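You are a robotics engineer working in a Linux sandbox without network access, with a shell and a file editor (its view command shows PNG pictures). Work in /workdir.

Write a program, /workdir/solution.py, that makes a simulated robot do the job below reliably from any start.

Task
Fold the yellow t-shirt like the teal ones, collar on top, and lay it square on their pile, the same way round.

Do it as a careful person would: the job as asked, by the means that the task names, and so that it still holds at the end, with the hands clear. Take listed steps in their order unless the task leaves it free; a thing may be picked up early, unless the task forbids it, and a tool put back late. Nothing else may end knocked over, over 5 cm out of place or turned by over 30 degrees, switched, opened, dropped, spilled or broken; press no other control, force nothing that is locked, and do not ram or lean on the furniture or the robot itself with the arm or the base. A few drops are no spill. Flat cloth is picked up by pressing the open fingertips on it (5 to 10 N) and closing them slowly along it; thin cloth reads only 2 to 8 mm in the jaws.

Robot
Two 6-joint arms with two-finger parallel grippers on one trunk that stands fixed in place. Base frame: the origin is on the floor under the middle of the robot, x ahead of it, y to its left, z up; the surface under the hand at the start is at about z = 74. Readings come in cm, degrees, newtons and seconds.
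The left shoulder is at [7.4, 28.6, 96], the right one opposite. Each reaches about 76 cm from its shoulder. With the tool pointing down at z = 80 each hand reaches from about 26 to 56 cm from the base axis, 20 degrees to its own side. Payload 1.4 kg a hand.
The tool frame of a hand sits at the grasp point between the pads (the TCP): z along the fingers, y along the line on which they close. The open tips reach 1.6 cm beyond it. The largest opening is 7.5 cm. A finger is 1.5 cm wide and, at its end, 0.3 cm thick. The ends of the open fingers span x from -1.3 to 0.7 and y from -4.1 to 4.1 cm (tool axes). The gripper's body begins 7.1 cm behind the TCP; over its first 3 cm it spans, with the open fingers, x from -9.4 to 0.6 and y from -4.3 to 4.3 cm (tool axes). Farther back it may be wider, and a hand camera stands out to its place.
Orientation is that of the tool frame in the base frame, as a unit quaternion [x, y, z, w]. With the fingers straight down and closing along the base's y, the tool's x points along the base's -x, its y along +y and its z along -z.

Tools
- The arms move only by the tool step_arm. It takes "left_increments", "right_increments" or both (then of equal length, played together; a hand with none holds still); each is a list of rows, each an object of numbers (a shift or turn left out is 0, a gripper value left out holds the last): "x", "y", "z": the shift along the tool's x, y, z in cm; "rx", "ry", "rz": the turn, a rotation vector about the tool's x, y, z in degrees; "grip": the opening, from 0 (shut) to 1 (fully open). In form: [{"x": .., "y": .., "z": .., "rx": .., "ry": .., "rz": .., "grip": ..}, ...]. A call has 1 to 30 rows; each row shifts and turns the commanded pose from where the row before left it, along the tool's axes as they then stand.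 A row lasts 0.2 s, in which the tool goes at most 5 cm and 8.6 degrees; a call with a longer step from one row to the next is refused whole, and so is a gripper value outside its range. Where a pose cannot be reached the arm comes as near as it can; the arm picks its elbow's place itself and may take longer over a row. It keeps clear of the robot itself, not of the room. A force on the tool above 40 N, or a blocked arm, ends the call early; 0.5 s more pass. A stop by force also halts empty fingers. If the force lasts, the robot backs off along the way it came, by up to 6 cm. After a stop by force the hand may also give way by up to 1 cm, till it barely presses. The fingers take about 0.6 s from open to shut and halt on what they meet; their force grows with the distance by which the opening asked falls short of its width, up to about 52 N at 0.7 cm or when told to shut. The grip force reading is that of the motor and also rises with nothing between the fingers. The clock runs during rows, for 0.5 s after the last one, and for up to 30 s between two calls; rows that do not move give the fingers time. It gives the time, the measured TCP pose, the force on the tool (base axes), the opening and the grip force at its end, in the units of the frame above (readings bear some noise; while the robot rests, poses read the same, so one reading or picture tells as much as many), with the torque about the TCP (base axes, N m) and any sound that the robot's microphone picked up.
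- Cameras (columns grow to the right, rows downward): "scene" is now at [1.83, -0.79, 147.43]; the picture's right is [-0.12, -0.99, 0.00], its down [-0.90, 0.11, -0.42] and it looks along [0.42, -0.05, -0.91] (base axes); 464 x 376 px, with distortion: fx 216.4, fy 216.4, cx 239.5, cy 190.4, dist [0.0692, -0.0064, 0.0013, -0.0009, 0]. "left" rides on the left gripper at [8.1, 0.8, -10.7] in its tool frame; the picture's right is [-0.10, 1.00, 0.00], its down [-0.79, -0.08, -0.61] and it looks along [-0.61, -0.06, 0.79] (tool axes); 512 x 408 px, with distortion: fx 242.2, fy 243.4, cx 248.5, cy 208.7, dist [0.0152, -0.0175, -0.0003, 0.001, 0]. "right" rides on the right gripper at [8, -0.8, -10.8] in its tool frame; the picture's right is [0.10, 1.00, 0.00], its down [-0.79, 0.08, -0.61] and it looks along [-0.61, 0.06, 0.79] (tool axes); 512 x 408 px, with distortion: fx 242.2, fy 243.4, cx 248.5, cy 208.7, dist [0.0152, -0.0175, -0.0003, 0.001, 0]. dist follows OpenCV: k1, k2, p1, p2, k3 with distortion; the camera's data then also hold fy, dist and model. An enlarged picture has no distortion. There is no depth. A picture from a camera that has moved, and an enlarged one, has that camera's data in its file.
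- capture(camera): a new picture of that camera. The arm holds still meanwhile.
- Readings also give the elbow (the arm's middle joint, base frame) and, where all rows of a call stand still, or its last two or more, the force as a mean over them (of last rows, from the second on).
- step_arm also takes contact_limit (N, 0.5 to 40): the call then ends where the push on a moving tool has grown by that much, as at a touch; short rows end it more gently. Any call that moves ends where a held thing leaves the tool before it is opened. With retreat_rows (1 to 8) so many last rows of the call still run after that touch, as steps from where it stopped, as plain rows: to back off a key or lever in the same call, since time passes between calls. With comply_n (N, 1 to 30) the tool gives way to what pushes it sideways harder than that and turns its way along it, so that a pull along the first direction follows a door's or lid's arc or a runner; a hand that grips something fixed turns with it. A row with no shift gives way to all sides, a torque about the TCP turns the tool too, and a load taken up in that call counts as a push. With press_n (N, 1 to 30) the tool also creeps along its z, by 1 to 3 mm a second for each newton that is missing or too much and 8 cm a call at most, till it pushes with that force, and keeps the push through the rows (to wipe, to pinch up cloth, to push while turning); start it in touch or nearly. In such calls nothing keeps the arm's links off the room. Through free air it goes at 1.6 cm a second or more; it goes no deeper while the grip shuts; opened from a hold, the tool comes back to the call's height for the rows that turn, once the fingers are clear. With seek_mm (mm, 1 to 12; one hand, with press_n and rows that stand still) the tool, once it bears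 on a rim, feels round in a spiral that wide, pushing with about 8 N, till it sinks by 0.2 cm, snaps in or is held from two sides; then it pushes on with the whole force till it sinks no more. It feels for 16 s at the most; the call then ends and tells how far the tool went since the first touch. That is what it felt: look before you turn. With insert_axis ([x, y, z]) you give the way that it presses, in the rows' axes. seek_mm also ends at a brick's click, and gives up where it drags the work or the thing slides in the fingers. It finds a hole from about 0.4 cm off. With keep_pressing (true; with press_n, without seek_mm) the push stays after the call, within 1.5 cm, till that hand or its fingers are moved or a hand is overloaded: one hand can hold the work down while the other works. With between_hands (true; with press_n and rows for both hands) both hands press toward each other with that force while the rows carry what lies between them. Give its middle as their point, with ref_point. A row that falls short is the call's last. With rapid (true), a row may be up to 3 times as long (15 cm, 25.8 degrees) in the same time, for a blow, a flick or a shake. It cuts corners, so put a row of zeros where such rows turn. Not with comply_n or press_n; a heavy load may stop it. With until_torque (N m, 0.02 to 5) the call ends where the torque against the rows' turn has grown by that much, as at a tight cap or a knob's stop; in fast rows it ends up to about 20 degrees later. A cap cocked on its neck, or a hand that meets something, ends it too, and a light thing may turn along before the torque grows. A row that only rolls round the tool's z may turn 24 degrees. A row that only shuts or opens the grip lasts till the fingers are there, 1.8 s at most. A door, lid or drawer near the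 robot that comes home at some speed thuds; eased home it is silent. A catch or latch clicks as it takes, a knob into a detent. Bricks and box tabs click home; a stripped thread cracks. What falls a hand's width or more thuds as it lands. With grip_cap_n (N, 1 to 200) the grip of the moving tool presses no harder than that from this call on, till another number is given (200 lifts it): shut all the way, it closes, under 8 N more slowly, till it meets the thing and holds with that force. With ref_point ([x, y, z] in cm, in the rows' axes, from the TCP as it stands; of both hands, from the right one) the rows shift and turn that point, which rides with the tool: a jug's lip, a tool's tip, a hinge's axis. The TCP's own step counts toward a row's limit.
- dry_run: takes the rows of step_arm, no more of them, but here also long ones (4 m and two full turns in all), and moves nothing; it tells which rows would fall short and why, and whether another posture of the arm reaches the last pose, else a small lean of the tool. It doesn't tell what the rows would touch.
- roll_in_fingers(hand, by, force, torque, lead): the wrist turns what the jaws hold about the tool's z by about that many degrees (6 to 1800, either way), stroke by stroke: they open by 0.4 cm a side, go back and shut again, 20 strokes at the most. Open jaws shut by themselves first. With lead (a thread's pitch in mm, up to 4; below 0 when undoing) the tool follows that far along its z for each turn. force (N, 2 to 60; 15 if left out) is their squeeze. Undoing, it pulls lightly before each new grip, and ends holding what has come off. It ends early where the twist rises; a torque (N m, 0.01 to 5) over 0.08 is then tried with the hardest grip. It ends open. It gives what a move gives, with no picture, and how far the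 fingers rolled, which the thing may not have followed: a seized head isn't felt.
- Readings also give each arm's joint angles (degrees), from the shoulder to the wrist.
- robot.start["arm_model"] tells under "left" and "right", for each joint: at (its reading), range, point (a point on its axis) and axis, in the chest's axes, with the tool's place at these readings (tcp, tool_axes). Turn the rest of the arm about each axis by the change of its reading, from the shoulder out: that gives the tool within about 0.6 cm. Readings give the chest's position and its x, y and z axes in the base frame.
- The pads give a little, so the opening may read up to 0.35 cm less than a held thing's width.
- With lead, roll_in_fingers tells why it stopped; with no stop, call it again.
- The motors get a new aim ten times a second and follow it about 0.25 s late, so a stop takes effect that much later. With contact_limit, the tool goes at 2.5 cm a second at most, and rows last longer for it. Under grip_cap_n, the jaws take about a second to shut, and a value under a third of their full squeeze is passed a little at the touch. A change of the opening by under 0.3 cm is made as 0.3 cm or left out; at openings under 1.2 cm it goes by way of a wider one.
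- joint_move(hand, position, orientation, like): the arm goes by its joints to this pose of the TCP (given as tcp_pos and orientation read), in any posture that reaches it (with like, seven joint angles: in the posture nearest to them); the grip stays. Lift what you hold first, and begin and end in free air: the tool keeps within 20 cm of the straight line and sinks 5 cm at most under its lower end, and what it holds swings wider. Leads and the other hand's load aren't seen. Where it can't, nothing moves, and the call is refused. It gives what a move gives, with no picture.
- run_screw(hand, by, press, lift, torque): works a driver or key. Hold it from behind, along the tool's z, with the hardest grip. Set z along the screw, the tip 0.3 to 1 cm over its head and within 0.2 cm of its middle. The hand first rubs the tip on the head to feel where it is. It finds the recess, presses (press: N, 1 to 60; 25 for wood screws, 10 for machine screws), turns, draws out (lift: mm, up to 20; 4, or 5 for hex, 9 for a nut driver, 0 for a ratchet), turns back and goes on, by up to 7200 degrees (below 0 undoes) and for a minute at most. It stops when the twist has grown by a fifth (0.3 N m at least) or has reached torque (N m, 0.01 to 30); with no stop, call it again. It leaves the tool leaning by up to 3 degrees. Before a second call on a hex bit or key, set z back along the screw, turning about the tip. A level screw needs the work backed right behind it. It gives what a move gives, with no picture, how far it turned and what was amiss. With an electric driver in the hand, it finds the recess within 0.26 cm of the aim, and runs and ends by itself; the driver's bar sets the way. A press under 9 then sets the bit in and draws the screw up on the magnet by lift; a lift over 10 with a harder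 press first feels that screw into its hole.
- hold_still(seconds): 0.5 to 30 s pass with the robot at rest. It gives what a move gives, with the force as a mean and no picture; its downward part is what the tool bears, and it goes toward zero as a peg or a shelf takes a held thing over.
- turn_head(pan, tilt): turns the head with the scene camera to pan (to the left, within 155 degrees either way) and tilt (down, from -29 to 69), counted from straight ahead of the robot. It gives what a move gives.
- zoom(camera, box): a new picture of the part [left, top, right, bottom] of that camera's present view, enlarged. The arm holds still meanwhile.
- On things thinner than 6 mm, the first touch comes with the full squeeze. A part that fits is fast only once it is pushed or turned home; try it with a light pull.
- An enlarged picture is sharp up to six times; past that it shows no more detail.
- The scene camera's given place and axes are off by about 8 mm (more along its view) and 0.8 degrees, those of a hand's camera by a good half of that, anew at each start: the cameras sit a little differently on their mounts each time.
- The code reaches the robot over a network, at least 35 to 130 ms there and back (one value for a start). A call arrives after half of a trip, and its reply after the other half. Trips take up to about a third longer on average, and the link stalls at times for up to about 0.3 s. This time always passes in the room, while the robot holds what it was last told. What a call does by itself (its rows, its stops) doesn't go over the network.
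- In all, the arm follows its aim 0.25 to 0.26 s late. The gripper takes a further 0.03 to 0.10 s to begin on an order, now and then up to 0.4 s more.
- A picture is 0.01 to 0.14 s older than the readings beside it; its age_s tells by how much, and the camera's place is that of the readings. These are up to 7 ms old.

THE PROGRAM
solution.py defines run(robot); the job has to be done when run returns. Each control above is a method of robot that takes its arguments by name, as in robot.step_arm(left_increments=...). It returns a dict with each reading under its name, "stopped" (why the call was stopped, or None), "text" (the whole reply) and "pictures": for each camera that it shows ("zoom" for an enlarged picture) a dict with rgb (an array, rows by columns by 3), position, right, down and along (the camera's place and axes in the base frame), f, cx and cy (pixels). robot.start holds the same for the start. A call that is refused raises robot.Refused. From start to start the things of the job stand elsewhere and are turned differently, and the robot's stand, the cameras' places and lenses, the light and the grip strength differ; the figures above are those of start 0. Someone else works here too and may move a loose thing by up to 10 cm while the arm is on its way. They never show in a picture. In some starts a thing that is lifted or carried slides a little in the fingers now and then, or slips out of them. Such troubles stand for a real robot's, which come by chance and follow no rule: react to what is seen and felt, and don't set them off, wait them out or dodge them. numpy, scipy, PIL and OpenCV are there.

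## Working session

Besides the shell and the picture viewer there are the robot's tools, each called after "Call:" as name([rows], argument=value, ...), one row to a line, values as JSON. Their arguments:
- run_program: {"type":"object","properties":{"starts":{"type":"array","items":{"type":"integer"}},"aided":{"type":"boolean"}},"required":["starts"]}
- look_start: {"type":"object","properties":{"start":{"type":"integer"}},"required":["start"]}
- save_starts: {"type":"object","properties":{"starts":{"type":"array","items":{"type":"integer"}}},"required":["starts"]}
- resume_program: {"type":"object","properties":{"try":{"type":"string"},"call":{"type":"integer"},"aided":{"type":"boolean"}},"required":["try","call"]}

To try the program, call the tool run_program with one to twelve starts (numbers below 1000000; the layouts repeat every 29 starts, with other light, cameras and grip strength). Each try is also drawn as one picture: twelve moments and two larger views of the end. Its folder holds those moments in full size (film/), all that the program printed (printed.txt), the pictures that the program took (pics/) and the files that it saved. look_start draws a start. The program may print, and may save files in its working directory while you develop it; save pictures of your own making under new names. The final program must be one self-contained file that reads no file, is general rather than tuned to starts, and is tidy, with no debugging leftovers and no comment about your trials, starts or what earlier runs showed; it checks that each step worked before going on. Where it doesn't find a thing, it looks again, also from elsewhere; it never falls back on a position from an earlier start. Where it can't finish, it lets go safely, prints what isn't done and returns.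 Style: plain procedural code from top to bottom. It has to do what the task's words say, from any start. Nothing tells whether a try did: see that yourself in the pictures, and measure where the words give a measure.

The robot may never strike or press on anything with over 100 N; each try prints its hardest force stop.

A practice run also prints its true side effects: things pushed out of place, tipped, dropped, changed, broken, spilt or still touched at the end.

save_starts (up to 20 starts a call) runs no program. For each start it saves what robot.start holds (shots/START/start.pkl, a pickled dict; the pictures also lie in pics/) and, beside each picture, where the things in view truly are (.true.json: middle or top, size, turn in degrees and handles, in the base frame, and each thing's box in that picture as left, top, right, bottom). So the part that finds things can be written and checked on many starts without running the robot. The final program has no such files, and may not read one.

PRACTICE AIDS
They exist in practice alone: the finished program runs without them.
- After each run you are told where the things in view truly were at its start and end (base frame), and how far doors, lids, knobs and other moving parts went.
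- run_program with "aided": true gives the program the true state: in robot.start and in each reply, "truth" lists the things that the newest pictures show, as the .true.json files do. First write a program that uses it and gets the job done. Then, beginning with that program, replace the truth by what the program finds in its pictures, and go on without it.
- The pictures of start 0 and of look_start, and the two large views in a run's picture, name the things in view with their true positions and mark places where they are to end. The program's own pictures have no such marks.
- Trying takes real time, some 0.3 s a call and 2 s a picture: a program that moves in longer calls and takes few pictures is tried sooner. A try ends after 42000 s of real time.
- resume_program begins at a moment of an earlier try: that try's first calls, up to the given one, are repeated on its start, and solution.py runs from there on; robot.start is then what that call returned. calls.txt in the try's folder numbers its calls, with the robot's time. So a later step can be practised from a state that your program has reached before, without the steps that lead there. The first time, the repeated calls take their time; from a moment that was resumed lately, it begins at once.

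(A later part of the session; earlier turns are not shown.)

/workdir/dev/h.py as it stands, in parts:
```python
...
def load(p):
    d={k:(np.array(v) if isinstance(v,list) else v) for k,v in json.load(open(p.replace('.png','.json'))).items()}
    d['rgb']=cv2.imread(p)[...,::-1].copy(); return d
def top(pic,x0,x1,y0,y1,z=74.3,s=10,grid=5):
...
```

```bash
cd /workdir; cat src/c_see.py
```

```text
# ------------------------------------------------------------------ vision
# The head camera's pictures are laid out as maps of the table. Each hand camera then
# tells where its fingertips are on that map, which takes out the errors of both.


def project(picture, points):
    rays = np.asarray(points, float) - picture["position"]
    depth = np.maximum(rays @ picture["along"], 1e-3)
    x, y = rays @ picture["right"] / depth, rays @ picture["down"] / depth
    k1, k2, p1, p2, k3 = picture.get("dist", np.zeros(5))
    r2 = np.minimum(x * x + y * y, 3)
    radial = 1 + r2 * (k1 + r2 * (k2 + r2 * k3))
    x, y = x * radial + 2 * p1 * x * y + p2 * (r2 + 2 * x * x), y * radial + p1 * (r2 + 2 * y * y) + 2 * p2 * x * y
    return np.stack([picture["cx"] + picture["f"] * x, picture["cy"] + picture.get("fy", picture["f"]) * y], -1)


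def rays_of(picture, pixels):
    lens = np.array([[picture["f"], 0, picture["cx"]], [0, picture.get("fy", picture["f"]), picture["cy"]], [0, 0, 1]])
    dist = np.array(picture.get("dist", np.zeros(5)))
    flat = cv2.undistortPoints(np.array(pixels, float).reshape(-1, 1, 2), lens, dist).reshape(-1, 2)
    return flat[:, :1] * picture["right"] + flat[:, 1:] * picture["down"] + picture["along"]


def colours(picture):
    """Masks of the yellow and teal cloth and of the pale table, whatever the colour of the light."""
    red, green, blue = np.log(cv2.GaussianBlur(picture["rgb"], (0, 0), 0.8) + 8.0).transpose(2, 0, 1)
    greenness, yellowness, bright = green - red, green - blue, red > np.log(100)
    plain = bright & (np.abs(greenness + 0.1) < 0.22) & (yellowness < 0.35)
    cast = (np.median(greenness[plain]), np.median(yellowness[plain])) if plain.sum() > 2000 else (-0.13, 0.17)
    teal = (greenness - cast[0] > 0.27) & (green > np.log(30))
    yellow = (yellowness - cast[1] > 0.45) & (red > np.log(45)) & ~teal
    return {"yellow": yellow, "teal": teal, "pale": bright & ~yellow & ~teal}


def on_map(picture, mask, height):
    pixels = project(picture, np.stack([MAP_X, MAP_Y, np.full_like(MAP_X, TABLE + height)], -1)).astype("f4")
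    return cv2.remap(mask.astype("f4"), pixels[..., 0], pixels[..., 1], cv2.INTER_LINEAR) > 0.5


def largest(mask):
    labels, count = ndimage.label(ndimage.binary_opening(mask, iterations=2))
    return ndimage.binary_fill_holes(labels == 1 + np.argmax(np.bincount(labels.ravel(), minlength=2)[1:]))


def cells(mask):
    return np.c_[MAP_X[mask], MAP_Y[mask]]


def distance_field(mask):
    outside, inside = (cv2.distanceTransform(m.astype("u1"), cv2.DIST_L2, cv2.DIST_MASK_PRECISE) for m in (~mask, mask))
    return np.where(mask, 0.5 - inside, outside - 0.5).astype(float) * CELL


def sample(grid, points):
    index = [(points[..., 0] - MAP_X[0, 0]) / CELL, (points[..., 1] - MAP_Y[0, 0]) / CELL]
    return ndimage.map_coordinates(grid, index, order=1, mode="nearest")


def zoom_on(centre, half):
    scene = state["scene"]
    corners = project(scene, [[centre[0] + a, centre[1] + b, TABLE + 1] for a in (-half, half) for b in (-half, half)])
    size = scene["rgb"].shape[1::-1]
    box = [*np.clip(corners.min(0), 0, size), *np.clip(corners.max(0), 0, size)]
    return state["robot"].zoom(camera="scene", box=[int(edge) for edge in box])["pictures"]["zoom"]


def footprint(picture, colour, heights):
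    """Where on the map the picture shows that colour at all of these heights; notes what the robot hides."""
    masks = colours(picture)
    dark = ndimage.binary_opening(~np.any(list(masks.values()), axis=0), iterations=8)
    state["hidden"] = ndimage.binary_dilation(on_map(picture, dark, heights[0]) | on_map(picture, dark, heights[-1]), iterations=4)
    return largest(np.all([on_map(picture, masks[colour], height) for height in heights], axis=0))


def find(colour, heights=(0.4,)):
    """Footprint of the cloth of that colour, from a wide picture and then a close one."""
    for pan in (None, 20, -45, -15):
        if pan is not None:
            state["robot"].turn_head(pan=pan, tilt=65)
        state["scene"] = state["robot"].capture(camera="scene")["pictures"]["scene"]
        points = cells(footprint(state["scene"], colour, heights))
        if len(points) > 1500:
            low, high = points.min(0), points.max(0)
            return footprint(zoom_on((low + high) / 2, max(high - low) / 2 + 5), colour, heights)
    raise Trouble(f"no {colour} shirt is in view")


def extent(points, axis, low, high):
    """The ends, along one axis, of the points that lie between low and high on the other."""
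    band = points[(points[:, 1 - axis] > min(low, high)) & (points[:, 1 - axis] < max(low, high)), axis]
    if len(band) < 20:
        raise Trouble("the cloth is not where its outline should be")
    return np.percentile(band, [0.5, 99.5]) + [-0.15, 0.15]


def edge_near(mask, point, inward):
    """Where the line through a point, followed inward, first meets the shape."""
    points = point + np.arange(-6, 6, 0.05)[:, None] * inward
    inside = sample(mask.astype(float), points) > 0.5
    if inside[0] or not inside.any():
        raise Trouble("the edge of the cloth is not where it should be")
    return points[np.argmax(inside)]


def square_frame(mask, heading):
    """Frame (middle of the near edge, heading), length and width of a roughly oblong shape."""
    points = cells(mask)
    if len(points) < 1000:
        raise Trouble("the cloth is not in view")
    frame = points.mean(0), heading
    for _ in range(4):
        inside = local(frame, points)
        near, far = extent(inside, 0, -7, 7)
        along = np.linspace(near + 3.5, far - 5, 10)
        edges = np.array([extent(inside, 1, u - 0.5, u + 0.5) for u in along])
        slope, middle = np.polyfit(along, edges.mean(1), 1)
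        frame = place(frame, 0, middle), frame[1] + np.degrees(np.arctan(slope))
    return (place(frame, near, 0), frame[1]), far - near, np.median(edges[:, 1] - edges[:, 0])


def outline(half, left=np.inf, right=np.inf):
    """A whole outline from its left half, cut off so far to either side."""
    return np.clip(np.vstack([half, half[::-1] * [1, -1]]), [-np.inf, -right], [np.inf, left])


def fit_outline(mask, corners, headings, origin=None):
    """Lay an outline on a shape that may be partly hidden.

    Gives its frame, the share of the outline that is seen and how far the shape sticks out of it."""
    if mask.sum() < 1500:
        raise Trouble("the cloth is not in view")
    anchor = np.array([35.0, 0.0])
    drawn = np.round((corners + anchor - [MAP_X[0, 0], MAP_Y[0, 0]]) / CELL).astype("i4")
    shape = cv2.fillPoly(np.zeros(mask.shape, "u1"), [drawn[:, ::-1].copy()], 1) > 0
    field, middle = distance_field(shape), cells(shape).mean(0) - anchor
    rim = cells(mask & ~ndimage.binary_erosion(mask))[::2]
    weight = 1 - 0.8 * sample(state["hidden"].astype(float), rim)

    def beyond(guess):
        return sample(field, local((guess[:2], guess[2]), rim) + anchor) + CELL / 2

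    def misfit(guess, scale):
        off = beyond(guess)
        scale = np.where(off > 0, 2 * scale, scale)
        return np.where(off > 0, 1, weight) * off / np.sqrt(1 + (off / scale) ** 2)

    fits = []
    for heading in headings:
        guess = [*(place((cells(mask).mean(0), heading), *-middle) if origin is None else origin)[:2], heading]
        for scale in (4, 1.5, 0.6) if origin is None else (1.5, 0.6):
            fit = optimize.least_squares(misfit, guess, args=(scale,), x_scale=[1, 1, 3], max_nfev=25)
            guess = fit.x
        fits.append(fit)
    best = min(fits, key=lambda fit: fit.cost).x
    frame = place((best, 0), 0, 0), best[2]
    edge = np.array([place(frame, u, v) for u, v in cells(shape & ~ndimage.binary_erosion(shape))[::3] - anchor])
    return frame, np.mean(np.abs(sample(distance_field(mask), edge)) < 1.2), np.percentile(beyond(best), 99)


def find_pile():
    """Frame and footprint of the pile; the right arm moves on while it hides too much of it."""
    for spot in ((30, -55), (30, -14), (40, -45)):
        park(right=spot)
        try:
            mask = find("teal", (1.5, 3.0))
            frame, seen, excess = fit_outline(mask, outline(FOLDED), (-25, 0, 25))
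        except Trouble:
            continue
        note("   pile", frame[0].round(1), "%.1f seen %.2f excess %.1f" % (frame[1], seen, excess))  #DBG
        if seen > 0.6 and excess < 2:
            state["pile"] = mask
            return frame
    raise Trouble("the pile is not in view")


def mount_error(picture, pose, gap):
    """How far a hand camera sits from its given place (tool axes), from where it shows the fingertips."""
    tip, axes = pose
    bright = np.log(cv2.GaussianBlur(picture["rgb"][..., 0].astype("f4"), (0, 0), 0.8) + 10)
    bright += 0.4 * colours(picture)["yellow"].astype("f4")
    score, kernel, fade = 0, np.ones((7, 7), "u1"), np.exp(-np.arange(41) / 14)[:, None]
    for s in (-1, 1):
        wedge = np.zeros((41, 61), "u1")
        cv2.fillPoly(wedge, [np.array([[30 + s * a, b] for a, b in ((-2, 10), (-5, 22), (-4, 40), (20, 40), (2, 10))])], 1)
        outer, inner = (cv2.dilate(wedge, kernel) - wedge) * fade, (wedge - cv2.erode(wedge, kernel)) * fade
        u, v = project(picture, tip + axes @ [0.9, s * (gap / 2 + 0.15), 0])
        patch = cv2.getRectSubPix(bright, (111, 91), (u, v + 10))
        match = cv2.matchTemplate(patch, (outer / outer.sum() - inner / inner.sum()).astype("f4"), cv2.TM_CCORR)
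        score = score + ndimage.maximum_filter(match, 3)
    down, right = np.array(np.unravel_index(np.argmax(cv2.GaussianBlur(score, (0, 0), 1.5)), score.shape)) - 25
    depth = (tip - picture["position"]) @ picture["along"]
    return -axes.T @ (right * np.array(picture["right"]) + down * np.array(picture["down"])) * depth / picture["f"]


def rim_pixels(picture, colour, pose, gap):
    """Pixels of a hand camera's picture where cloth of that colour borders on the table."""
    tip, axes = pose
    masks = colours(picture)
    labels, _ = ndimage.label(ndimage.binary_opening(masks[colour], iterations=2))
    cloth = (np.bincount(labels.ravel()) > 1500)[labels] & (labels > 0)
    table = ndimage.binary_dilation(ndimage.binary_opening(masks["pale"], iterations=3), iterations=5)
    rim = (cloth & ~ndimage.binary_erosion(cloth, border_value=1) & table).astype("u1")
    finger = np.array([[1.3, -0.4, 0.3], [1.3, 0.7, 0.3], [-0.7, -0.4, 0.3], [-4.7, -0.4, -6.6], [0.3, -0.5, -6.6], [0.3, 4, -6.6], [-4.7, 4, -6.6]])
    for s in (-1, 1):
        corners = project(picture, tip + (finger + [0, gap / 2, 0]) * [1, s, 1] @ axes.T)
        cv2.fillConvexPoly(rim, cv2.convexHull(corners.astype("i4")), 0)
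    rim[int(project(picture, tip - 6.1 * axes[:, 2])[1]):] = 0
    return np.argwhere(rim)[::3, ::-1]


def locate_hand(hand, mask, colour="yellow", height=0.4):
    """Update the offset between a hand's readings and the map, by laying its camera's view on the map."""
    picture = dict(state["robot"].capture(camera=hand)["pictures"][hand])
    (tip, axes), gap = measured(hand), reading(hand, "finger_gap")
    state["mounts"][hand].append(mount_error(picture, (tip, axes), gap))
    picture["position"] = picture["position"] + axes @ np.median(state["mounts"][hand], axis=0)
    pixels = rim_pixels(picture, colour, (tip, axes), gap)
    if len(pixels) < 30:
        return False
    field = distance_field(mask)

    def hits(error, rays):
        tilt = turn(error[3:])
        eye, rays = tip + error[:3] + tilt @ (picture["position"] - tip), rays @ tilt.T
        return eye + rays * (TABLE + height - eye[2]) / np.minimum(rays[:, 2:], -0.05)

    rays = rays_of(picture, pixels)
    reach = np.linalg.norm((hits(np.zeros(6), rays) - tip)[:, :2], axis=1)
    rays, noise = rays[reach < 28], 0.15 + 0.015 * reach[reach < 28]
    if len(rays) < 30:
        return False
    expected, spread = np.r_[state["offset"][hand], 0, 0, 0], np.array([1.2, 1.2, 0.4, 2.5, 2.5, 3])

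    def misfit(error, scale):
        off = sample(field, hits(error, rays)) / noise / scale
        return np.r_[0.5 * scale * np.sign(off) * np.sqrt(np.log1p(off**2)), (error - expected) / spread * max(1, scale / 2)]

    error = expected
    for scale in (8, 3, 1.5):
        error = optimize.least_squares(misfit, error, args=(scale,), x_scale=spread, max_nfev=20).x
    share = np.mean(np.abs(sample(field, hits(error, rays))) < 2 * noise)
    note("   locate", hand, error.round(2), "share %.2f" % share, len(rays), state["mounts"][hand][-1].round(2))  #DBG
    keep("loc", picture=picture, tip=tip, axes=axes, gap=gap, mask=mask, colour=colour, height=height, error=error, expected=expected, hand=hand)  #DBG
    if share < 0.7 or np.abs((error - expected) / spread).max() > 3.2:
        return False
    state["offset"][hand] = np.array([error[0], error[1], 0.0])
    return True
```

```bash
cd /workdir; cat src/d_hand.py
```

```text
# ---------------------------------------------------------- handling cloth


def on_readings(poses):
    """Poses on the map as the hands have to read them."""
    return {hand: within_reach(hand, tip - state["offset"][hand], axes) for hand, (tip, axes) in poses.items()}


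def tip_on_map(hand):
    return measured(hand)[0] + state["offset"][hand]


def press_on(mask, spots, opening, force, height=0.4):
    """Hover over spots on the cloth, see that it still lies there, and press the fingertips on it."""
    play(route([on_readings(shifted(spots, rise * UP)) for rise in (8, 4.5)], opening))
    picture = zoom_on(cells(mask).mean(0), 30)
    shown = ndimage.binary_opening(on_map(picture, colours(picture)["yellow"], height), iterations=2)
    if np.sum(shown & (np.abs(distance_field(mask) - 6.5) < 5)) * CELL**2 > 6:
        raise Trouble("the shirt was moved")
    for hand in spots:
        locate_hand(hand, mask, height=height)
    down = on_readings({hand: (tip + (0.3 + abs(axes[2, 0])) * UP, axes) for hand, (tip, axes) in spots.items()})
    play(route([shifted(down, 2 * UP), down], step=1.5))
    for _ in range(3):
        before = {hand: measured(hand)[0][2] for hand in spots}
        play({hand: [pose] * 3 for hand, pose in aims(spots).items()}, press_n=force)
        if all(reading(hand, "wrist_force")[2] > 0.6 * force or before[hand] - measured(hand)[0][2] < 0.1 for hand in spots):
            cap(*spots)  #DBG
            return
    raise Trouble("the fingertips did not meet the cloth")


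def slide(hands, frame, goal):
    """Take the cloth under the fingertips along the table from one frame to another.

    Fingers that come toward the shoulder tip that way, so that the soft wrist does not trail."""
    def pose(hand, t):
        tip, axes = state["aim"][hand]
        pivot, rotation = frame[0] - state["offset"][hand], turn((goal[1] - frame[1]) * t * UP)
        moved = pivot + (goal[0] - frame[0]) * t + rotation @ (tip - pivot) + 0.25 * UP
        inward = np.linalg.norm(tip - SHOULDER[hand]) - np.linalg.norm(moved - SHOULDER[hand])
        return within_reach(hand, moved, rotation @ axes @ turn([0, np.clip(1.8 * inward, 0, 16), 0]))

    travel = max(np.linalg.norm(pose(hand, 1)[0] - pose(hand, 0)[0]) for hand in hands)
    steps = fractions(int(max(abs(goal[1] - frame[1]) / 6.5, travel / 1.2)) + 2) * (1 + 0.3 / max(travel, 3))
    play({hand: [pose(hand, t) for t in steps] for hand in hands}, press_n=2.5)
    cap(*hands)  #DBG
    play(route([{hand: (tip + [0, SIDE[hand], 4.5], axes) for hand, (tip, axes) in aims(hands).items()}], step=3))


def pinch(mask, grips, opening, bite, **options):
    """Pinch up the cloth; each grip is a point on its edge, the way inward and the tool's axes."""
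    spots = {hand: (edge + inward * (bite - opening / 2), axes) for hand, (edge, inward, axes) in grips.items()}
    press_on(mask, spots, opening, 7, **options)
    gaps = [*(opening + (1 - opening) * fractions(int((opening - 1) / 0.7))), 0.0]
    play({hand: [(tip + grips[hand][1] * (opening - gap) / 2, axes, gap) for gap in gaps]
          for hand, (tip, axes) in aims(grips).items()}, press_n=7)
    cap(*grips)  #DBG
    check_hold(grips)


def check_hold(hands):
    for hand in hands:
        if reading(hand, "finger_gap") < 0.08:
            raise Trouble(f"the {hand} hand holds no cloth")


def stroke_off(poses, onward, opening, sweep):
    """Open the fingers and stroke the held edge flat; sweep lists how far onward and up they go."""
    play({hand: [(*within_reach(hand, tip + ahead * onward + rise * UP, axes), opening) for ahead, rise in sweep]
          for hand, (tip, axes) in poses.items()})


def clear_of_pile(frame, points, margin, most):
    """The frame, moved to the left until these points of it keep their distance from the pile."""
    field = distance_field(state["pile"])
    for shift in np.arange(0, most + 0.1, 0.5):
        moved = frame[0] + [0, shift, 0], frame[1]
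        if sample(field, np.array([place(moved, u, v) for u, v in points])).min() > margin:
            break
    return moved


def ahead_of_robot(x):
    return np.array([x, 0, TABLE]) + np.mean(list(state["offset"].values()), axis=0)
```

```bash
cd /workdir; cat src/e_steps.py
```

```text
# -------------------------------------------------------------- side folds


def square_up(mask, frame, corners):
    """Slide the shirt to the middle, hem toward the robot; tells whether it had to be moved."""
    def goal():
        return clear_of_pile((ahead_of_robot(44), 0.0), corners - [20, 0], 5.5, 4)

    centre = place(frame, 20, 0)
    shift = goal()[0] - centre
    if abs(shift[0]) + abs(frame[1]) / 3 < 3 and abs(shift[1]) < 2.5:
        return False
    u, spots = 20 + 8 * shift[0] / max(np.linalg.norm(shift), 3), {}
    for hand in HANDS:
        v, yaw = min(12 * SIDE[hand], corners[:, 1].max() - 2.5), frame[1] - 15 * SIDE[hand]
        spots[hand] = place(frame, u, v, 0.2), tool(yaw, 15, yaw)
    press_on(mask, spots, 3.0, 6)
    slide(HANDS, (centre, frame[1]), goal())
    return True


def take_sleeve_across(hand, mask, frame):
    """Take a cuff across the back, which folds that whole side over with it.

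    The cuff rises toward the hem, which lifts the hem's corner, and then pulls that corner over."""
    side, inside = SIDE[hand], local(frame, cells(mask)) * [1, SIDE[hand]]

    def pose(u, v, height, yaw, lean, toward):
        return place(frame, u, side * v, height), tool(frame[1] + side * yaw, lean, frame[1] + side * toward)

    other, own = extent(inside, 1, 26, 30)
    fold = FOLDED_WIDTH / 2 + (0.6 * (other + FOLDED_WIDTH / 2) if other > -11.5 else 0)
    point, axes = pose(28, 22.5, 0.2, 32, 6, 32) if own > 21 else pose(27, own, 0.2, 5, 6, 5)
    inward = -side * axes[:, 1]
    edge = edge_near(mask, point, inward)
    pinch(mask, {hand: (edge, inward, axes)}, 3.2, 2.3)

    u, v = local(frame, edge + 2.3 * inward) * [1, side]
    goal = on_readings({hand: pose(u + 0.3, 2 * fold + 2.0 - v, 2.0, 14, 32, -10)})
    (start, first), (end, last), path = state["aim"][hand], goal[hand], []
    for t in fractions(14):
        across, arch = 0.35 * t + 0.65 * (1 - np.cos(np.pi * t)) / 2, 0.41 * np.linalg.norm(end - start)
        tip = start + (end - start) * [across, across, t**3] + arch * np.sin(np.pi * t) * UP
        tip += np.interp(t, [0, 0.15, 0.45, 0.78, 1], [0, -1.5, -2.2, 0.3, 0]) * unit(frame[1])
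        path.append(within_reach(hand, tip, blend(first, last, t)))
    play({hand: path})
    check_hold([hand])
    truth()  #DBG
    stroke_off(goal, unit(frame[1] - 90 * side), 2.3, ((0, 0), (0.3, 0), (1.1, 0), (2, 0.3), (2.6, 1.5), (2.6, 4), (2, 7)))


def fold_side(hand):
    mask, half = find("yellow"), FOLDED_WIDTH / 2
    before, after = (outline(SPREAD, *[half] * (HANDS.index(hand) + done)) for done in (0, 1))
    frame, seen, excess = fit_outline(mask, after, (-15, 15))
    note("   after seen %.2f excess %.1f" % (seen, excess)); truth()  #DBG
    if seen > 0.45 and excess < 2.5:
        note("   widths", [extent(local(frame, cells(mask)), 1, u - 1, u + 1).round(1) for u in (3, 12, 20, 34)])  #DBG
        return True
    frame, seen, excess = fit_outline(mask, before, range(-90, 91, 45))
    if seen < 0.5 or excess > 4:
        raise Trouble("the shirt does not lie flat")
    frame = fit_outline(mask, outline(SPREAD), [frame[1]], frame[0])[0]
    note("   before", frame[0].round(1), "%.1f seen %.2f excess %.1f" % (frame[1], seen, excess))  #DBG
    if not square_up(mask, frame, before):
        take_sleeve_across(hand, mask, frame)
    park()
    return False


# --------------------------------------------------------------- cross fold


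def turn_round(mask):
    """Turn the strip a quarter turn further toward collar first; tells whether it had to be moved."""
    half = FOLDED_WIDTH / 2
    frame, seen, excess = fit_outline(mask, outline(SPREAD, half, half), state["heading"] + np.array([-40, 0, 40]))
    note("   strip", frame[0].round(1), "%.1f seen %.2f excess %.1f" % (frame[1], seen, excess)); truth()  #DBG
    if seen < 0.4 or excess > 6:
        raise Trouble("the folded sides have come undone")
    centre, heading = place(frame, 19.5, 0), frame[1]
    quarter = int(np.clip(round(-heading / 90 - 0.15), 0, 2))
    goal = clear_of_pile((ahead_of_robot(46), -180.0) if quarter else (ahead_of_robot(44), -90.0), [(0, 0)], 24, 7)
    if abs(heading + 180) < 12 and np.linalg.norm(goal[0] - centre) < 4:
        return False
    u, v, yaws = ((-7.5, 5.7, (0, 90)), (-7.5, -5.7, (90, 180)), (0, -6.8, (130, 230)))[quarter]
    spots = {hand: (place((centre, heading), u * SIDE[hand], v * SIDE[hand], 0.2), tool(yaw, 15 if u else 28, yaw))
             for hand, yaw in zip(HANDS, heading + np.array(yaws))}
    press_on(mask, spots, 1.5, 5, height=0.5)
    state["heading"] = (heading + goal[1]) / 2
    slide(HANDS, (centre, heading), goal)
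    return True


def lay_collar_on_hem(mask):
    """Take the strip by its shoulders, draw it toward the robot and lay the collar on the hem."""
    frame, length, width = square_frame(mask, 0)
    note("   half", frame[0].round(1), "%.1f length %.1f width %.1f" % (frame[1], length, width)); truth()  #DBG
    heading, inside, grips = frame[1], local(frame, cells(mask)), {}
    shoulders = extent(inside, 1, 3, 6)
    for hand in HANDS:
        v, yaw = shoulders.mean() + max(np.ptp(shoulders) / 2 - 2.2, 5.8) * SIDE[hand], heading - 90 * SIDE[hand]
        u = extent(inside, 0, v + 0.2 * SIDE[hand], v + SIDE[hand])[0]
        grips[hand] = place(frame, u, v, 0.2), unit(heading), leaning(7, heading) @ tool(yaw, 21, yaw)
    pinch(mask, grips, 4.4, 3.3, height=0.5)
    across = {hand: local(frame, tip_on_map(hand))[1] + 0.3 * SIDE[hand] for hand in HANDS}

    def stop(u, v, height, lean):
        return on_readings({hand: (place(frame, u, v + across[hand], height), leaning(lean, heading + 180) @ grips[hand][2]) for hand in HANDS})

    back = (ahead_of_robot(20.5) - frame[0])[0]
    play(route([stop(3, 0, 4, 0), stop(0, 0, 12, -8), stop(back, 0, 15.5, -22)], step=3))
    check_hold(HANDS)
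    lying = local(frame, cells(footprint(zoom_on(place(frame, 15, 0), 20), "yellow", [0.6])))
    hem = extent(lying, 0, -6, 6)[1]
    aside = np.clip(extent(lying, 1, hem - 5, hem - 1.5).mean() - shoulders.mean(), -2.5, 2.5)
    note("   hem %.1f aside %.1f" % (hem, aside), extent(lying, 1, hem - 5, hem - 1.5), shoulders); truth(); cap(*HANDS)  #DBG
    end = stop(hem - 1.9, aside, 2.6, 32)
    play(route([stop(hem - 18.4, aside / 2, 16.9, 0), stop(hem - 4.1, aside, 4.7, 24), end], step=3.5))
    check_hold(HANDS)
    stroke_off(end, unit(heading), 2.5, ((0.1, 0), (0.3, 0), (1, -0.1), (2, -0.3), (3, -0.3), (3.5, 1.2), (3.5, 4), (2.5, 7)))


def fold_in_half():
    mask = find("yellow")
    if max(cv2.minAreaRect(cells(mask).astype("f4"))[1]) < FOLDED_LENGTH + 4:
        return True
    if not turn_round(mask):
        lay_collar_on_hem(mask)
    park()
    return False


# ------------------------------------------------------------ onto the pile


def find_packet():
    """Footprint and frame of the folded shirt, whose outline is learnt when it is first seen."""
    mask = find("yellow", (0.5, 1.5))
    if "packet" not in state:
        frame, length, width = square_frame(mask, 0)
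        note("   packet length %.1f width %.1f" % (length, width))  #DBG
        rim = cv2.convexHull(local(frame, cells(mask)).astype("f4"))[:, 0]
        state.update(packet=rim - [length / 2, 0], heading=frame[1])
    frame, seen, excess = fit_outline(mask, state["packet"], state["heading"] + np.array([-15, 15]))
    note("   packet", frame[0].round(1), "%.1f seen %.2f excess %.1f" % (frame[1], seen, excess)); truth()  #DBG
    if seen < 0.5 or excess > 3:
        raise Trouble("the folded shirt has lost its shape")
    return mask, frame


def line_up(mask, frame, target):
    """Slide the folded shirt to the left of the pile, in line with it; tells whether it had to be moved."""
    u, v = local(target, frame[0])
    if abs(u) < 1.2 and 23 < v < 28 and abs(frame[1] - target[1]) < 5:
        return False
    goal = place(target, 0, 25), target[1]
    yaw = heading_of(goal[0] - SHOULDER["right"]) + frame[1] - goal[1]
    lean = np.interp(frame[0][0], [24, 32, 44, 60], [-18, 0, 0, 25])
    press_on(mask, {"right": (place(frame, -0.3, 0, 0.9), tool(yaw, lean, yaw))}, FULL_OPENING, 4, height=1.0)
    state["heading"] = (frame[1] + goal[1]) / 2
    slide(["right"], frame, goal)
    return True


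def draw_onto_pile(mask, frame, target):
    """Draw the folded shirt by the middle of its right edge up onto the pile."""
    pitch = np.clip(2 * (target[0][0] - 35), -15, 20)

    def axes(heading, lean):
        return leaning(lean, heading + 90) @ tool(heading, pitch, heading)

    def stop(u, v, height, lean):
        tip = place(target, u, v, height) - state["offset"]["right"]
        poses = [(tip, axes(target[1], angle)) for angle in range(lean, -40, -1)]
        return {"right": next((pose for pose in poses if in_reach("right", pose)), poses[-1])}

    inward = unit(frame[1] + 90)
    edge = edge_near(mask, place(frame, 0.2 - 0.03 * pitch, -FOLDED_WIDTH / 2, 0.2), inward)
    pinch(mask, {"right": (edge, inward, axes(frame[1], 12))}, 4.6, 3.6, height=1.0)
    along, across = local(frame, tip_on_map("right"))
    start, high = local(target, tip_on_map("right")), PILE_HEIGHT + 4.5
    play(route([stop(start[0], start[1] - 2, 3, 25), stop(0, 12, high, 30), stop(0, across + 1.5, high, 30)], step=2.3))
    check_hold(["right"])

    held = footprint(zoom_on(target[0], 18), "yellow", ON_PILE)
    leftward = local(target, np.dstack([MAP_X, MAP_Y]))[..., 1]
    state["hidden"] |= leftward < 1
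    (centre, heading), seen, excess = fit_outline(held & (leftward > 0), state["packet"], [target[1]], place(target, 0, 2))
    u, v = local(target, place((centre, heading), 0, across)) - [0, across] if seen > 0.25 else (0, 2)
    note("   held", local(target, centre).round(1), "%.1f seen %.2f excess %.1f" % (heading - target[1], seen, excess), along, across); cap("right"); truth()  #DBG
    u, v = np.clip(-u, -1.5, 1.5), across + 0.3 - np.clip(v, 0, 4)
    end = stop(u, v, PILE_HEIGHT + 2.3, 0)
    play(route([stop(u, v + 0.7, high - 0.5, 15), end], step=1.5))
    check_hold(["right"])
    zoom_on(target[0], 18); cap("right"); truth()  #DBG
    stroke_off(end, unit(target[1] - 90), 4.6, ((0.8, 0), (1.8, 0), (2.3, 0.1), (2.8, 0.6), (3.2, 2), (3.2, 5), (2, 8)))
    cap("right")  #DBG
    play(route([{'right': within_reach('right', place(target, -4, 0, 23), tool(0))}], 7.5)); state['robot'].zoom(camera='right', box=[70, 0, 430, 290])  #DBG


def lay_on_pile():
    if "target" in state:
        park(right=(30, -55))
        (centre, heading), seen, excess = fit_outline(find("yellow", ON_PILE), state["packet"], [state["target"][1]])
        note("   laid", local(state["target"], centre).round(1), "%.1f seen %.2f excess %.1f" % (heading - state["target"][1], seen, excess)); truth()  #DBG
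        return True
    pile = find_pile()
    # A pile that reaches under the robot's chest leaves no room for the shirt's near edge.
    target = place(pile, np.interp(pile[0][0] - ahead_of_robot(0)[0], [26.5, 28.5], [0.7, 0]), 0), pile[1]
    mask, frame = find_packet()
    if not line_up(mask, frame, target):
        draw_onto_pile(mask, frame, target)
        state["target"] = target
    return False


# --------------------------------------------------------------------- job


def look_round():
    find_pile()
    park()
    return True


def let_go():
    """Open the fingers and take the hands away."""
    for _ in range(3):
        state["reading"] = state["robot"].hold_still(seconds=0.5)
        state["aim"] = {hand: measured(hand) for hand in HANDS}
        try:
            play(route([shifted(aims(), 0.8 * UP)], 3.5, step=0.3))
            park()
            return
        except (Trouble, state["robot"].Refused) as trouble:
            print(f"While letting go: {trouble}")


# Each step looks first. It returns True if it sees its work done, and else does the next part of it.
STEPS = (
    ("finding the pile", look_round),
    ("folding the left side", fold_side, "left"),
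    ("folding the right side", fold_side, "right"),
    ("folding it in half", fold_in_half),
    ("laying it on the pile", lay_on_pile),
)


def run(robot):
    state.update(robot=robot, heading=0.0, mounts={hand: [] for hand in HANDS}, offset={hand: np.zeros(3) for hand in HANDS})
    state["reading"] = robot.turn_head(pan=-15, tilt=65)
    state["aim"] = {hand: measured(hand) for hand in HANDS}
    for number, (name, step, *arguments) in enumerate(STEPS):
        if skipped(number): continue  #DBG
        for _ in range(8):
            try:
                checkpoint(number)  #DBG
                if step(*arguments):
                    break
            except (Trouble, robot.Refused) as trouble:
                print(f"While {name}: {trouble}")
                note("TROUBLE", name, trouble); cap("scene", *HANDS)  #DBG
                let_go()
        else:
            print("Not done:", ", ".join(name for name, *_ in STEPS[number:]))
            return
```

```bash
cd /workdir; ls runs | tail -12; cat dev/sheet.py dev/h.py dev/lg.sh; ls runs/027*74*/; ls runs/027*74*/pics | tail -30; tail -60 runs/027*74*/log.txt
```

```text
017_start12
018_start12
019_start12
020_start12
023_start26
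023_start6
024_start21
024_start6
025_start6
026_start6
027_start74
027_start85
import sys,glob
from PIL import Image,ImageDraw
# usage: sheet.py cols run:lo:hi[:kind] ...
cols=int(sys.argv[1]); f=[]
for a in sys.argv[2:]:
    a=a.split(':'); d=sorted(glob.glob('runs/*'+a[0]))[-1]; lo=int(a[1]) if len(a)>1 and a[1] else 1; hi=int(a[2]) if len(a)>2 and a[2] else 9999; k=a[3] if len(a)>3 else ''
    f+=[p for p in sorted(glob.glob(d+'/pics/*'+k+'.png')) if lo<=int(p.split('/')[-1].split('_')[0])<=hi]
w=min(1800//cols,600); h=w*408//512
W=Image.new('RGB',(w*cols,h*((len(f)+cols-1)//cols)))
for i,p in enumerate(f):
    im=Image.open(p).convert('RGB'); s=min(w/im.width,h/im.height)
    im=im.resize((int(im.width*s),int(im.height*s)),Image.LANCZOS); ImageDraw.Draw(im).text((3,3),p[5:].replace('/pics',''),fill=(255,0,0))
    W.paste(im,(w*(i%cols),h*(i//cols)))
W.save('pics/a.png'); print(len(f))
import json,glob,os,sys
os.chdir('/workdir')
for f in ('a_base','dbg','b_move','c_see'): exec(open(f'src/{f}.py').read())
note=print
def keep(*a,**k): pass
def load(p):
    d={k:(np.array(v) if isinstance(v,list) else v) for k,v in json.load(open(p.replace('.png','.json'))).items()}
    d['rgb']=cv2.imread(p)[...,::-1].copy(); return d
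def top(pic,x0,x1,y0,y1,z=74.3,s=10,grid=5):
    X,Y=np.meshgrid(x1-np.arange(int((x1-x0)*s))/s,y1-np.arange(int((y1-y0)*s))/s,indexing='ij')
    uv=project(pic,np.stack([X,Y,X*0+z],-1)).astype('f4')
    im=cv2.remap(pic['rgb'],uv[...,0],uv[...,1],cv2.INTER_CUBIC)
    if grid:
        for x in range(int(np.ceil(x0/grid))*grid,int(x1)+1,grid):
            r=min(int((x1-x)*s),im.shape[0]-1); im[r,::4]=(0,0,255); cv2.putText(im,str(x),(0,r),0,.35,(255,0,0))
        for y in range(int(np.ceil(y0/grid))*grid,int(y1)+1,grid):
            c=min(int((y1-y)*s),im.shape[1]-1); im[::4,c]=(0,0,255); cv2.putText(im,str(y),(c,10),0,.35,(255,0,0))
    return im
def shot(s):
    st=pickle.load(open(f'shots/{s}/start.pkl','rb'))
    tj=json.load(open(f'shots/{s}/pics/000_scene.true.json')); tj=tj if isinstance(tj,list) else tj.get('things',tj)
    pile=[(np.array(t['centre']),t['yaw']+90) for t in tj if 'size' in t and t['centre'][2]>76]
    y=[t for t in tj if 'neck' in t][0]; o=np.mean(y['own_corners'][:2],0)
    return st,(o,heading_of(np.array(y['neck'])-o)),pile[0] if pile else None
grep -v "'size'\|park\|press_on" runs/$1/log.txt | sed "s/'own_corners'//;s/'centre'//;s/'top_z': //;s/, /,/g" | cut -c1-170
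calls.txt
film
film.png
k01_loc.pkl
k02_loc.pkl
k03_loc.pkl
k04_loc.pkl
k05_loc.pkl
k06_loc.pkl
k07_loc.pkl
k08_loc.pkl
k09_loc.pkl
k10_loc.pkl
k11_loc.pkl
k12_loc.pkl
log.txt
pics
printed.txt
solution.py
state_001.5_0.z
state_007.3_1.z
state_019.5_1.z
state_034.8_1.z
state_034.8_2.z
state_050.8_2.z
state_050.8_3.z
state_067.2_3.z
state_082.4_3.z
state_103.3_3.z
state_103.3_4.z
state_119.4_4.z
state_141.3_4.z
136_zoom.json
136_zoom.png
137_scene.json
137_scene.png
138_zoom.json
138_zoom.png
140_zoom.json
140_zoom.png
141_right.json
141_right.png
144_right.json
144_right.png
147_right.json
147_right.png
149_zoom.json
149_zoom.png
150_right.json
150_right.png
152_zoom.json
152_zoom.png
153_right.json
153_right.png
156_right.json
156_right.png
158_zoom.json
158_zoom.png
160_scene.json
160_scene.png
161_zoom.json
161_zoom.png
  997  90.6 press_on l [27.28  9.81 74.32] err [-0.12  0.01 -0.22] 0.3deg F [-3.1, 3.2, 11.8] gap 4.41 0.1 
  997  90.6 press_on r [27.48 -3.5  74.63] err [-0.11 -0.35  0.85] 0.5deg F [-1.1, -0.5, 7.2] gap 4.42 0.1 
 1048  92.6 pinch l [29.74  9.62 74.31] err [0.01 0.13 0.72] 0.4deg F [-1.0, -0.1, 2.8] gap 0.29 43.5 
 1048  92.6 pinch r [29.85 -2.87 74.66] err [0.1  0.37 0.5 ] 1.1deg F [-2.5, -1.1, 5.8] gap 0.35 51.9 
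 1104  94.9 lay_collar_on_hem l [20.17  9.91 89.73] err [0.01 0.23 0.23] 0.9deg F [0.1, -1.3, -0.5] gap 0.27 42.9 
 1104  94.9 lay_collar_on_hem r [20.85 -3.4  89.85] err [0.02 0.   0.35] 0.9deg F [-0.5, 1.7, 0.6] gap 0.35 51.8 
   hem 21.3 aside 0.3 [-8.44267687  9.08133839] [-8.67950344  8.65620456]
   truth {'centre': [29.5, 3.3, 79.8], 'top_z': 90.9, 'own_corners': [[46.6, 9.7, 74.7], [46.9, -3.0, 74.7], [22.4, 8.0, 84.6], [24.7, 0.2, 85.5]], 'neck': [19.0, 2.6, 89.9]}
   truth {'centre': [44.7, -32.7, 77.0], 'size': [18.0, 19.9, 2.0], 'yaw': -126.0}
   truth {'centre': [43.9, -31.6, 75.0], 'size': [18.0, 19.9, 2.0], 'yaw': -129.0}
 1175  97.9 lay_collar_on_hem l [44.85 10.63 76.84] err [ 0.09 -0.01  0.24] 0.4deg F [2.4, -0.9, 0.0] gap 0.27 43.3 
 1175  97.9 lay_collar_on_hem r [45.37 -2.55 77.26] err [-0.05 -0.11  0.66] 0.6deg F [-4.7, -1.3, 1.6] gap 0.34 51.8 
 1217 100.1 stroke_off l [47.56 10.81 83.63] err [0.3  0.1  0.03] 0.7deg F [4.6, -0.3, -0.2] gap 2.47 0.1 
 1217 100.1 stroke_off r [47.89 -2.65 83.63] err [-0.04 -0.28  0.03] 0.3deg F [-2.5, -1.5, -0.5] gap 2.54 0.1 
 1230 103.3 park l [32.72 32.86 90.96] err [-0.28 -0.14 -0.04] 0.5deg F [0.3, -0.5, -0.5] gap 2.47 0.0 
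 1230 103.3 park r [ 32.96 -29.13  91.12] err [-0.04 -0.13  0.12] 0.5deg F [0.9, 0.3, 0.8] gap 2.54 0.1 
== step 3 at 103.3
== step 4 at 103.3
 1237 105.7 park r [ 30.15 -55.12  91.24] err [ 0.15 -0.12  0.24] 0.7deg F [-2.2, 1.9, -0.4] gap 2.54 0.1 
   pile [ 44.9 -32.3  74. ] -38.4 seen 1.00 excess 0.6
   packet length 18.4 width 17.2
   packet [40.3  3.3 74. ] 5.4 seen 0.93 excess 0.2
   truth {'centre': [39.2, 3.3, 75.3], 'top_z': 77.6, 'own_corners': [[47.8, 9.7, 74.7], [47.9, -2.9, 74.7], [40.1, 7.9, 75.7], [42.9, 2.8, 74.5]], 'neck': [48.3, 3.6, 74.8]}
   truth {'centre': [44.7, -32.7, 77.0], 'size': [18.0, 19.9, 2.0], 'yaw': -126.0}
   truth {'centre': [43.9, -31.6, 75.0], 'size': [18.0, 19.9, 2.0], 'yaw': -129.0}
 1249 110.0 press_on r [39.6   3.39 79.36] err [ 0.07  0.23 -0.04] 0.6deg F [-0.2, 0.4, 0.8] gap 7.49 0.2 
   locate right [ 0.75  0.01 -0.64  0.75  0.44  0.03] share 0.99 209 [0.3  0.09 0.23]
 1268 111.7 press_on r [39.24  3.15 75.46] err [-0.01 -0.15  0.26] 0.2deg F [-0.1, -0.8, 1.7] gap 7.49 0.0 
 1293 112.9 press_on r [39.16  3.17 75.1 ] err [-0.09 -0.13 -0.1 ] 0.2deg F [2.0, 0.6, 5.2] gap 7.47 0.1 
 1429 118.2 slide r [ 59.35 -12.48  75.21] err [-0.3   0.22  0.23] 1.0deg F [-2.9, -0.1, 2.4] gap 7.49 0.0 
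 1457 119.4 slide r [ 59.39 -13.68  79.21] err [-0.23  0.03 -0.38] 0.4deg F [-0.2, 0.0, -1.4] gap 7.49 0.0 
== step 4 at 119.4
 1473 122.8 park r [ 30.08 -54.91  91.15] err [0.08 0.09 0.15] 0.3deg F [-0.3, -0.5, 0.6] gap 7.49 0.0 
   pile [ 44.9 -32.3  74. ] -38.4 seen 1.00 excess 0.6
   packet [ 60.4 -12.3  74. ] -36.3 seen 0.93 excess 0.4
   truth {'centre': [59.4, -12.0, 75.2], 'top_z': 77.6, 'own_corners': [[70.0, -12.8, 74.7], [61.9, -22.4, 74.7], [63.3, -9.3, 75.7], [61.7, -14.8, 74.5]], 'neck': [66.4, -17.8, 74.8]}
   truth {'centre': [44.7, -32.7, 77.0], 'size': [18.0, 19.9, 2.0], 'yaw': -126.0}
   truth {'centre': [43.9, -31.6, 75.0], 'size': [18.0, 19.9, 2.0], 'yaw': -129.0}
 1487 126.7 press_on r [ 54.84 -17.87  78.98] err [-0.14  0.09  0.28] 0.2deg F [-1.1, 0.5, 0.7] gap 4.59 0.1 
   locate right [ 0.69 -0.22 -0.27 -0.28  0.84 -0.18] share 0.93 257 [0.31 0.22 0.22]
 1503 128.3 press_on r [ 55.11 -17.71  74.95] err [0.08 0.03 0.11] 0.2deg F [-1.1, 0.0, 1.5] gap 4.59 0.1 
 1529 129.5 press_on r [ 55.23 -17.84  74.64] err [ 0.2  -0.1  -0.19] 0.4deg F [-4.0, -0.7, 8.2] gap 4.59 0.4 
 1588 131.9 pinch r [ 57.43 -15.88  74.79] err [0.71 0.05 0.73] 1.4deg F [-1.0, -0.7, 9.0] gap 0.59 38.9 
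 1678 135.1 draw_onto_pile r [ 42.36 -34.55  82.83] err [-0.06 -0.21  0.33] 0.5deg F [2.0, -1.4, -0.3] gap 0.57 37.6 
   held [-3.1  3.8] 1.5 seen 0.35 excess 0.8 0.4374601055982492 -4.37680191461348
   truth {'centre': [45.2, -29.2, 80.1], 'top_z': 85.4, 'own_corners': [[56.0, -28.5, 77.4], [48.9, -35.8, 79.2], [48.6, -26.3, 79.3], [48.1, -31.4, 79.2]], 'neck': [52.4, -34.3, 78.9]}
   truth {'centre': [44.7, -32.7, 77.0], 'size': [18.0, 19.9, 2.0], 'yaw': -126.0}
   truth {'centre': [43.9, -31.6, 75.0], 'size': [18.0, 19.9, 2.0], 'yaw': -129.0}
 1742 137.3 draw_onto_pile r [ 40.8  -38.88  80.46] err [0.33 0.33 0.16] 0.9deg F [-2.0, 0.1, 0.3] gap 0.57 37.4 
   truth {'centre': [43.3, -33.0, 79.5], 'top_z': 83.5, 'own_corners': [[54.1, -31.1, 79.1], [47.7, -39.2, 79.5], [46.3, -30.0, 79.1], [46.3, -35.2, 78.7]], 'neck': [51.0, -37.4, 78.7]}
   truth {'centre': [44.7, -32.7, 77.0], 'size': [18.0, 19.9, 2.0], 'yaw': -126.0}
   truth {'centre': [43.9, -31.6, 75.0], 'size': [18.0, 19.9, 2.0], 'yaw': -129.0}
 1792 139.4 stroke_off r [ 38.93 -40.64  88.42] err [-0.3   0.15  0.12] 0.5deg F [-1.2, -0.3, -1.4] gap 4.58 0.0 
 1799 141.3 draw_onto_pile r [ 41.68 -30.08  96.98] err [-0.07 -0.26 -0.02] 0.5deg F [-2.6, 0.1, -0.2] gap 7.47 0.3 
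== step 4 at 141.3
 1805 143.5 park r [ 30.07 -55.27  90.88] err [ 0.07 -0.27 -0.12] 0.4deg F [-1.5, 1.6, 0.0] gap 7.47 0.0 
   laid [-0.4 -0.7] 22.7 seen 0.83 excess 0.7
   truth {'centre': [43.2, -33.2, 79.3], 'top_z': 81.9, 'own_corners': [[54.1, -31.1, 79.1], [47.9, -39.4, 79.5], [46.4, -30.0, 79.1], [46.3, -35.1, 78.7]], 'neck': [51.1, -37.4, 78.7]}
   truth {'centre': [44.7, -32.7, 77.0], 'size': [18.0, 19.9, 2.0], 'yaw': -126.0}
   truth {'centre': [43.9, -31.6, 75.0], 'size': [18.0, 19.9, 2.0], 'yaw': -129.0}
```

```bash
cd /workdir; python3 dev/sheet.py 4 027_start74:138:161
```

```text
13
```

View /workdir/pics/a.png

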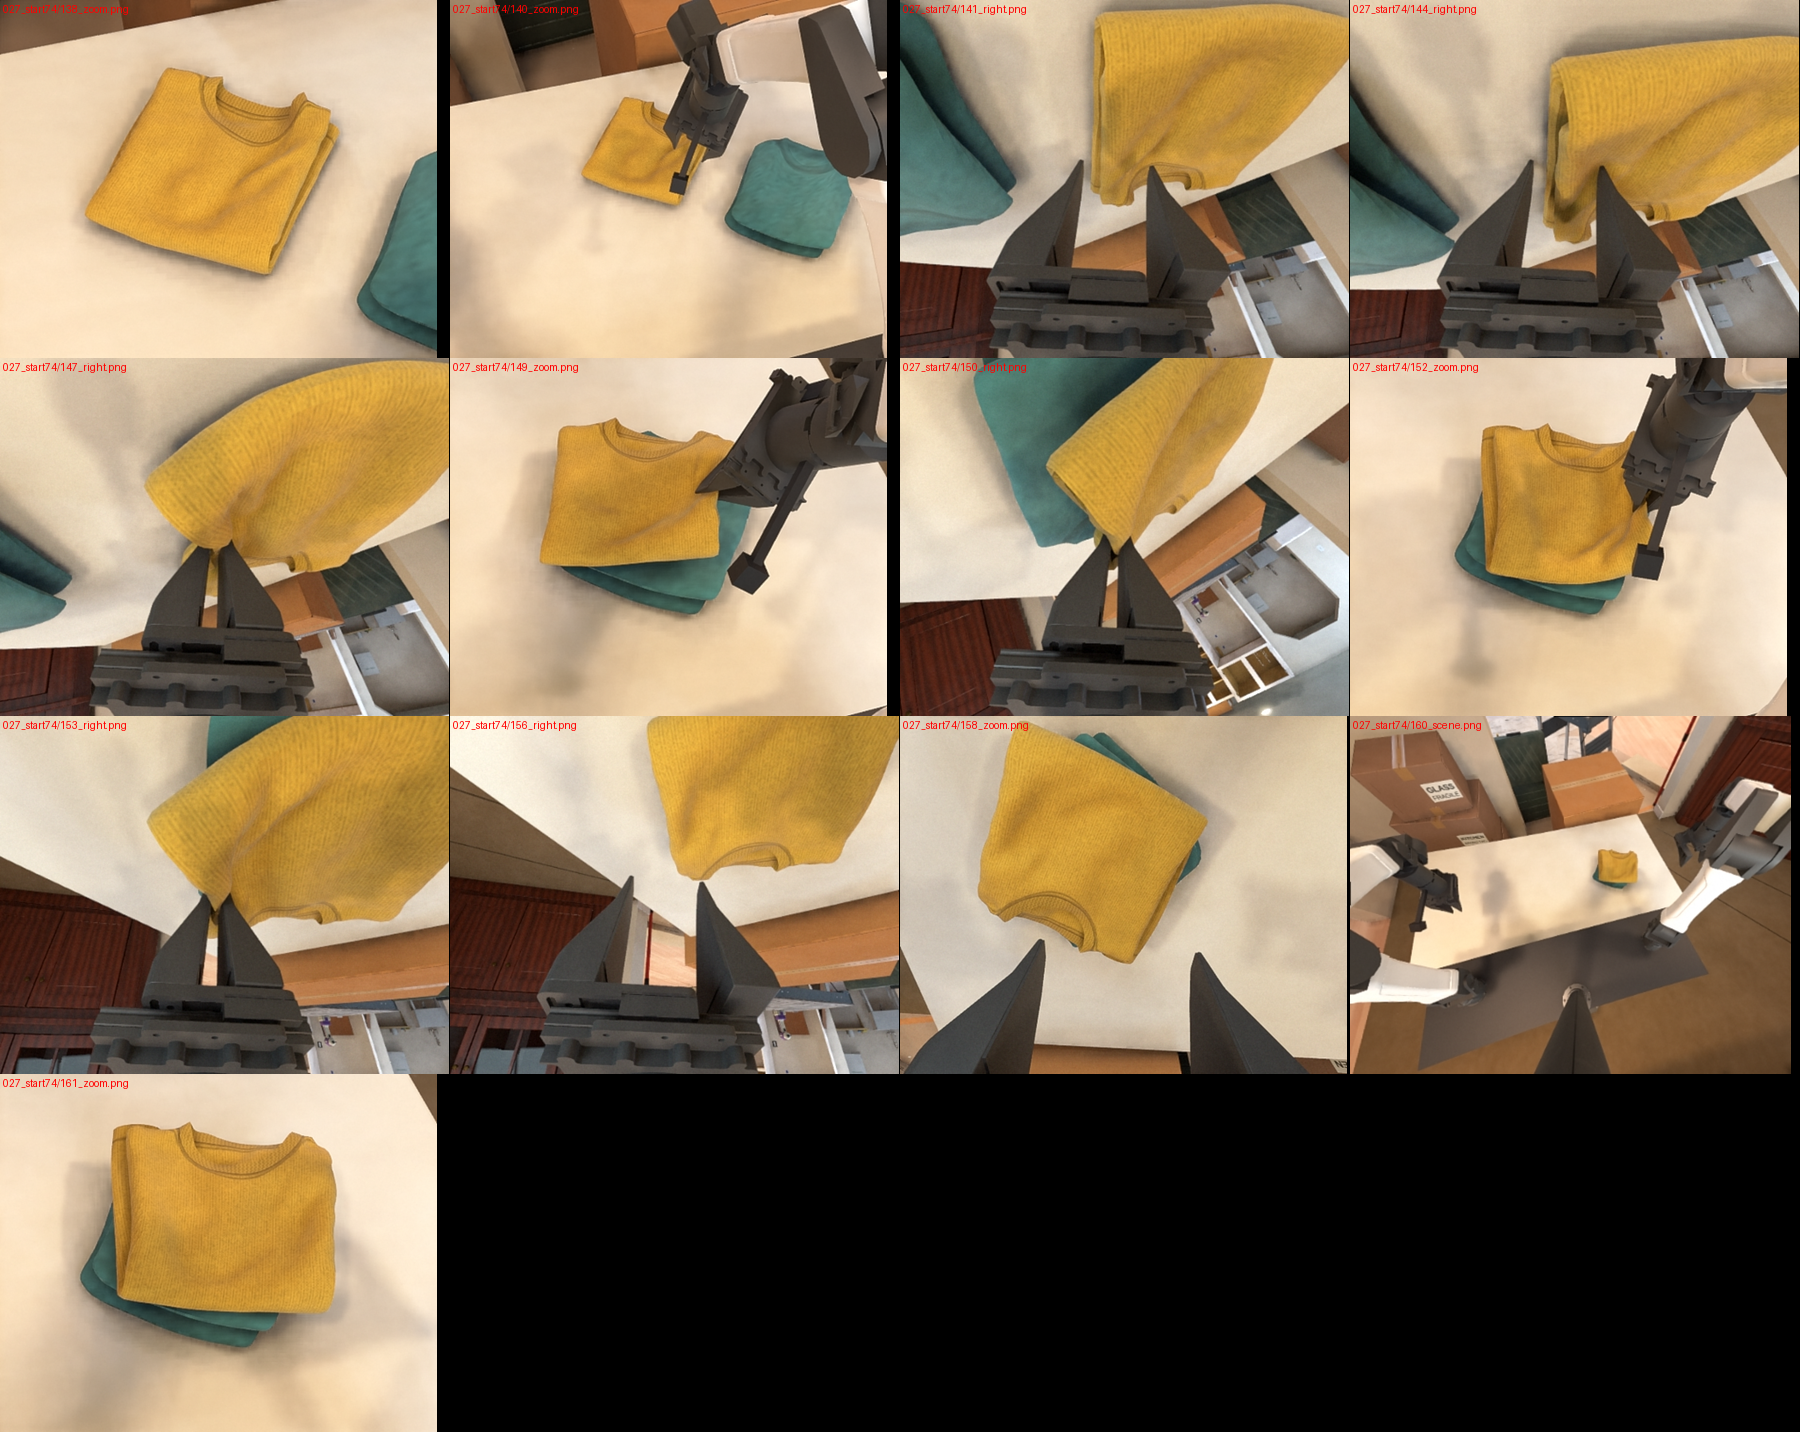

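```bash
cd /workdir; cat > dev/t1.py <<'E'
exec(open('/workdir/dev/h.py').read())
r='runs/027_start74/pics/'
ims=[]
for n,z,c in ((138,75,(60,-12)),(149,79,(45,-32)),(152,79,(45,-32)),(161,79,(45,-32)),(136,77,(45,-32))):
    p=load(r+'%d_zoom.png'%n); ims.append(top(p,c[0]-17,c[0]+17,c[1]-17,c[1]+17,z,s=17))
p=load(r+'158_zoom.png'); c=(45,-32); ims.append(top(p,c[0]-17,c[0]+17,c[1]-17,c[1]+17,79,s=17))
cv2.imwrite('pics/a.png',np.vstack([np.hstack(ims[:3]),np.hstack(ims[3:])])[...,::-1])
E
python3 dev/t1.py; ls runs/027_start74/film
```

```text
00_0s.png
01_14s.png
02_25s.png
03_35s.png
04_51s.png
05_63s.png
06_78s.png
07_95s.png
08_106s.png
09_119s.png
10_132s.png
11_144s.png
```

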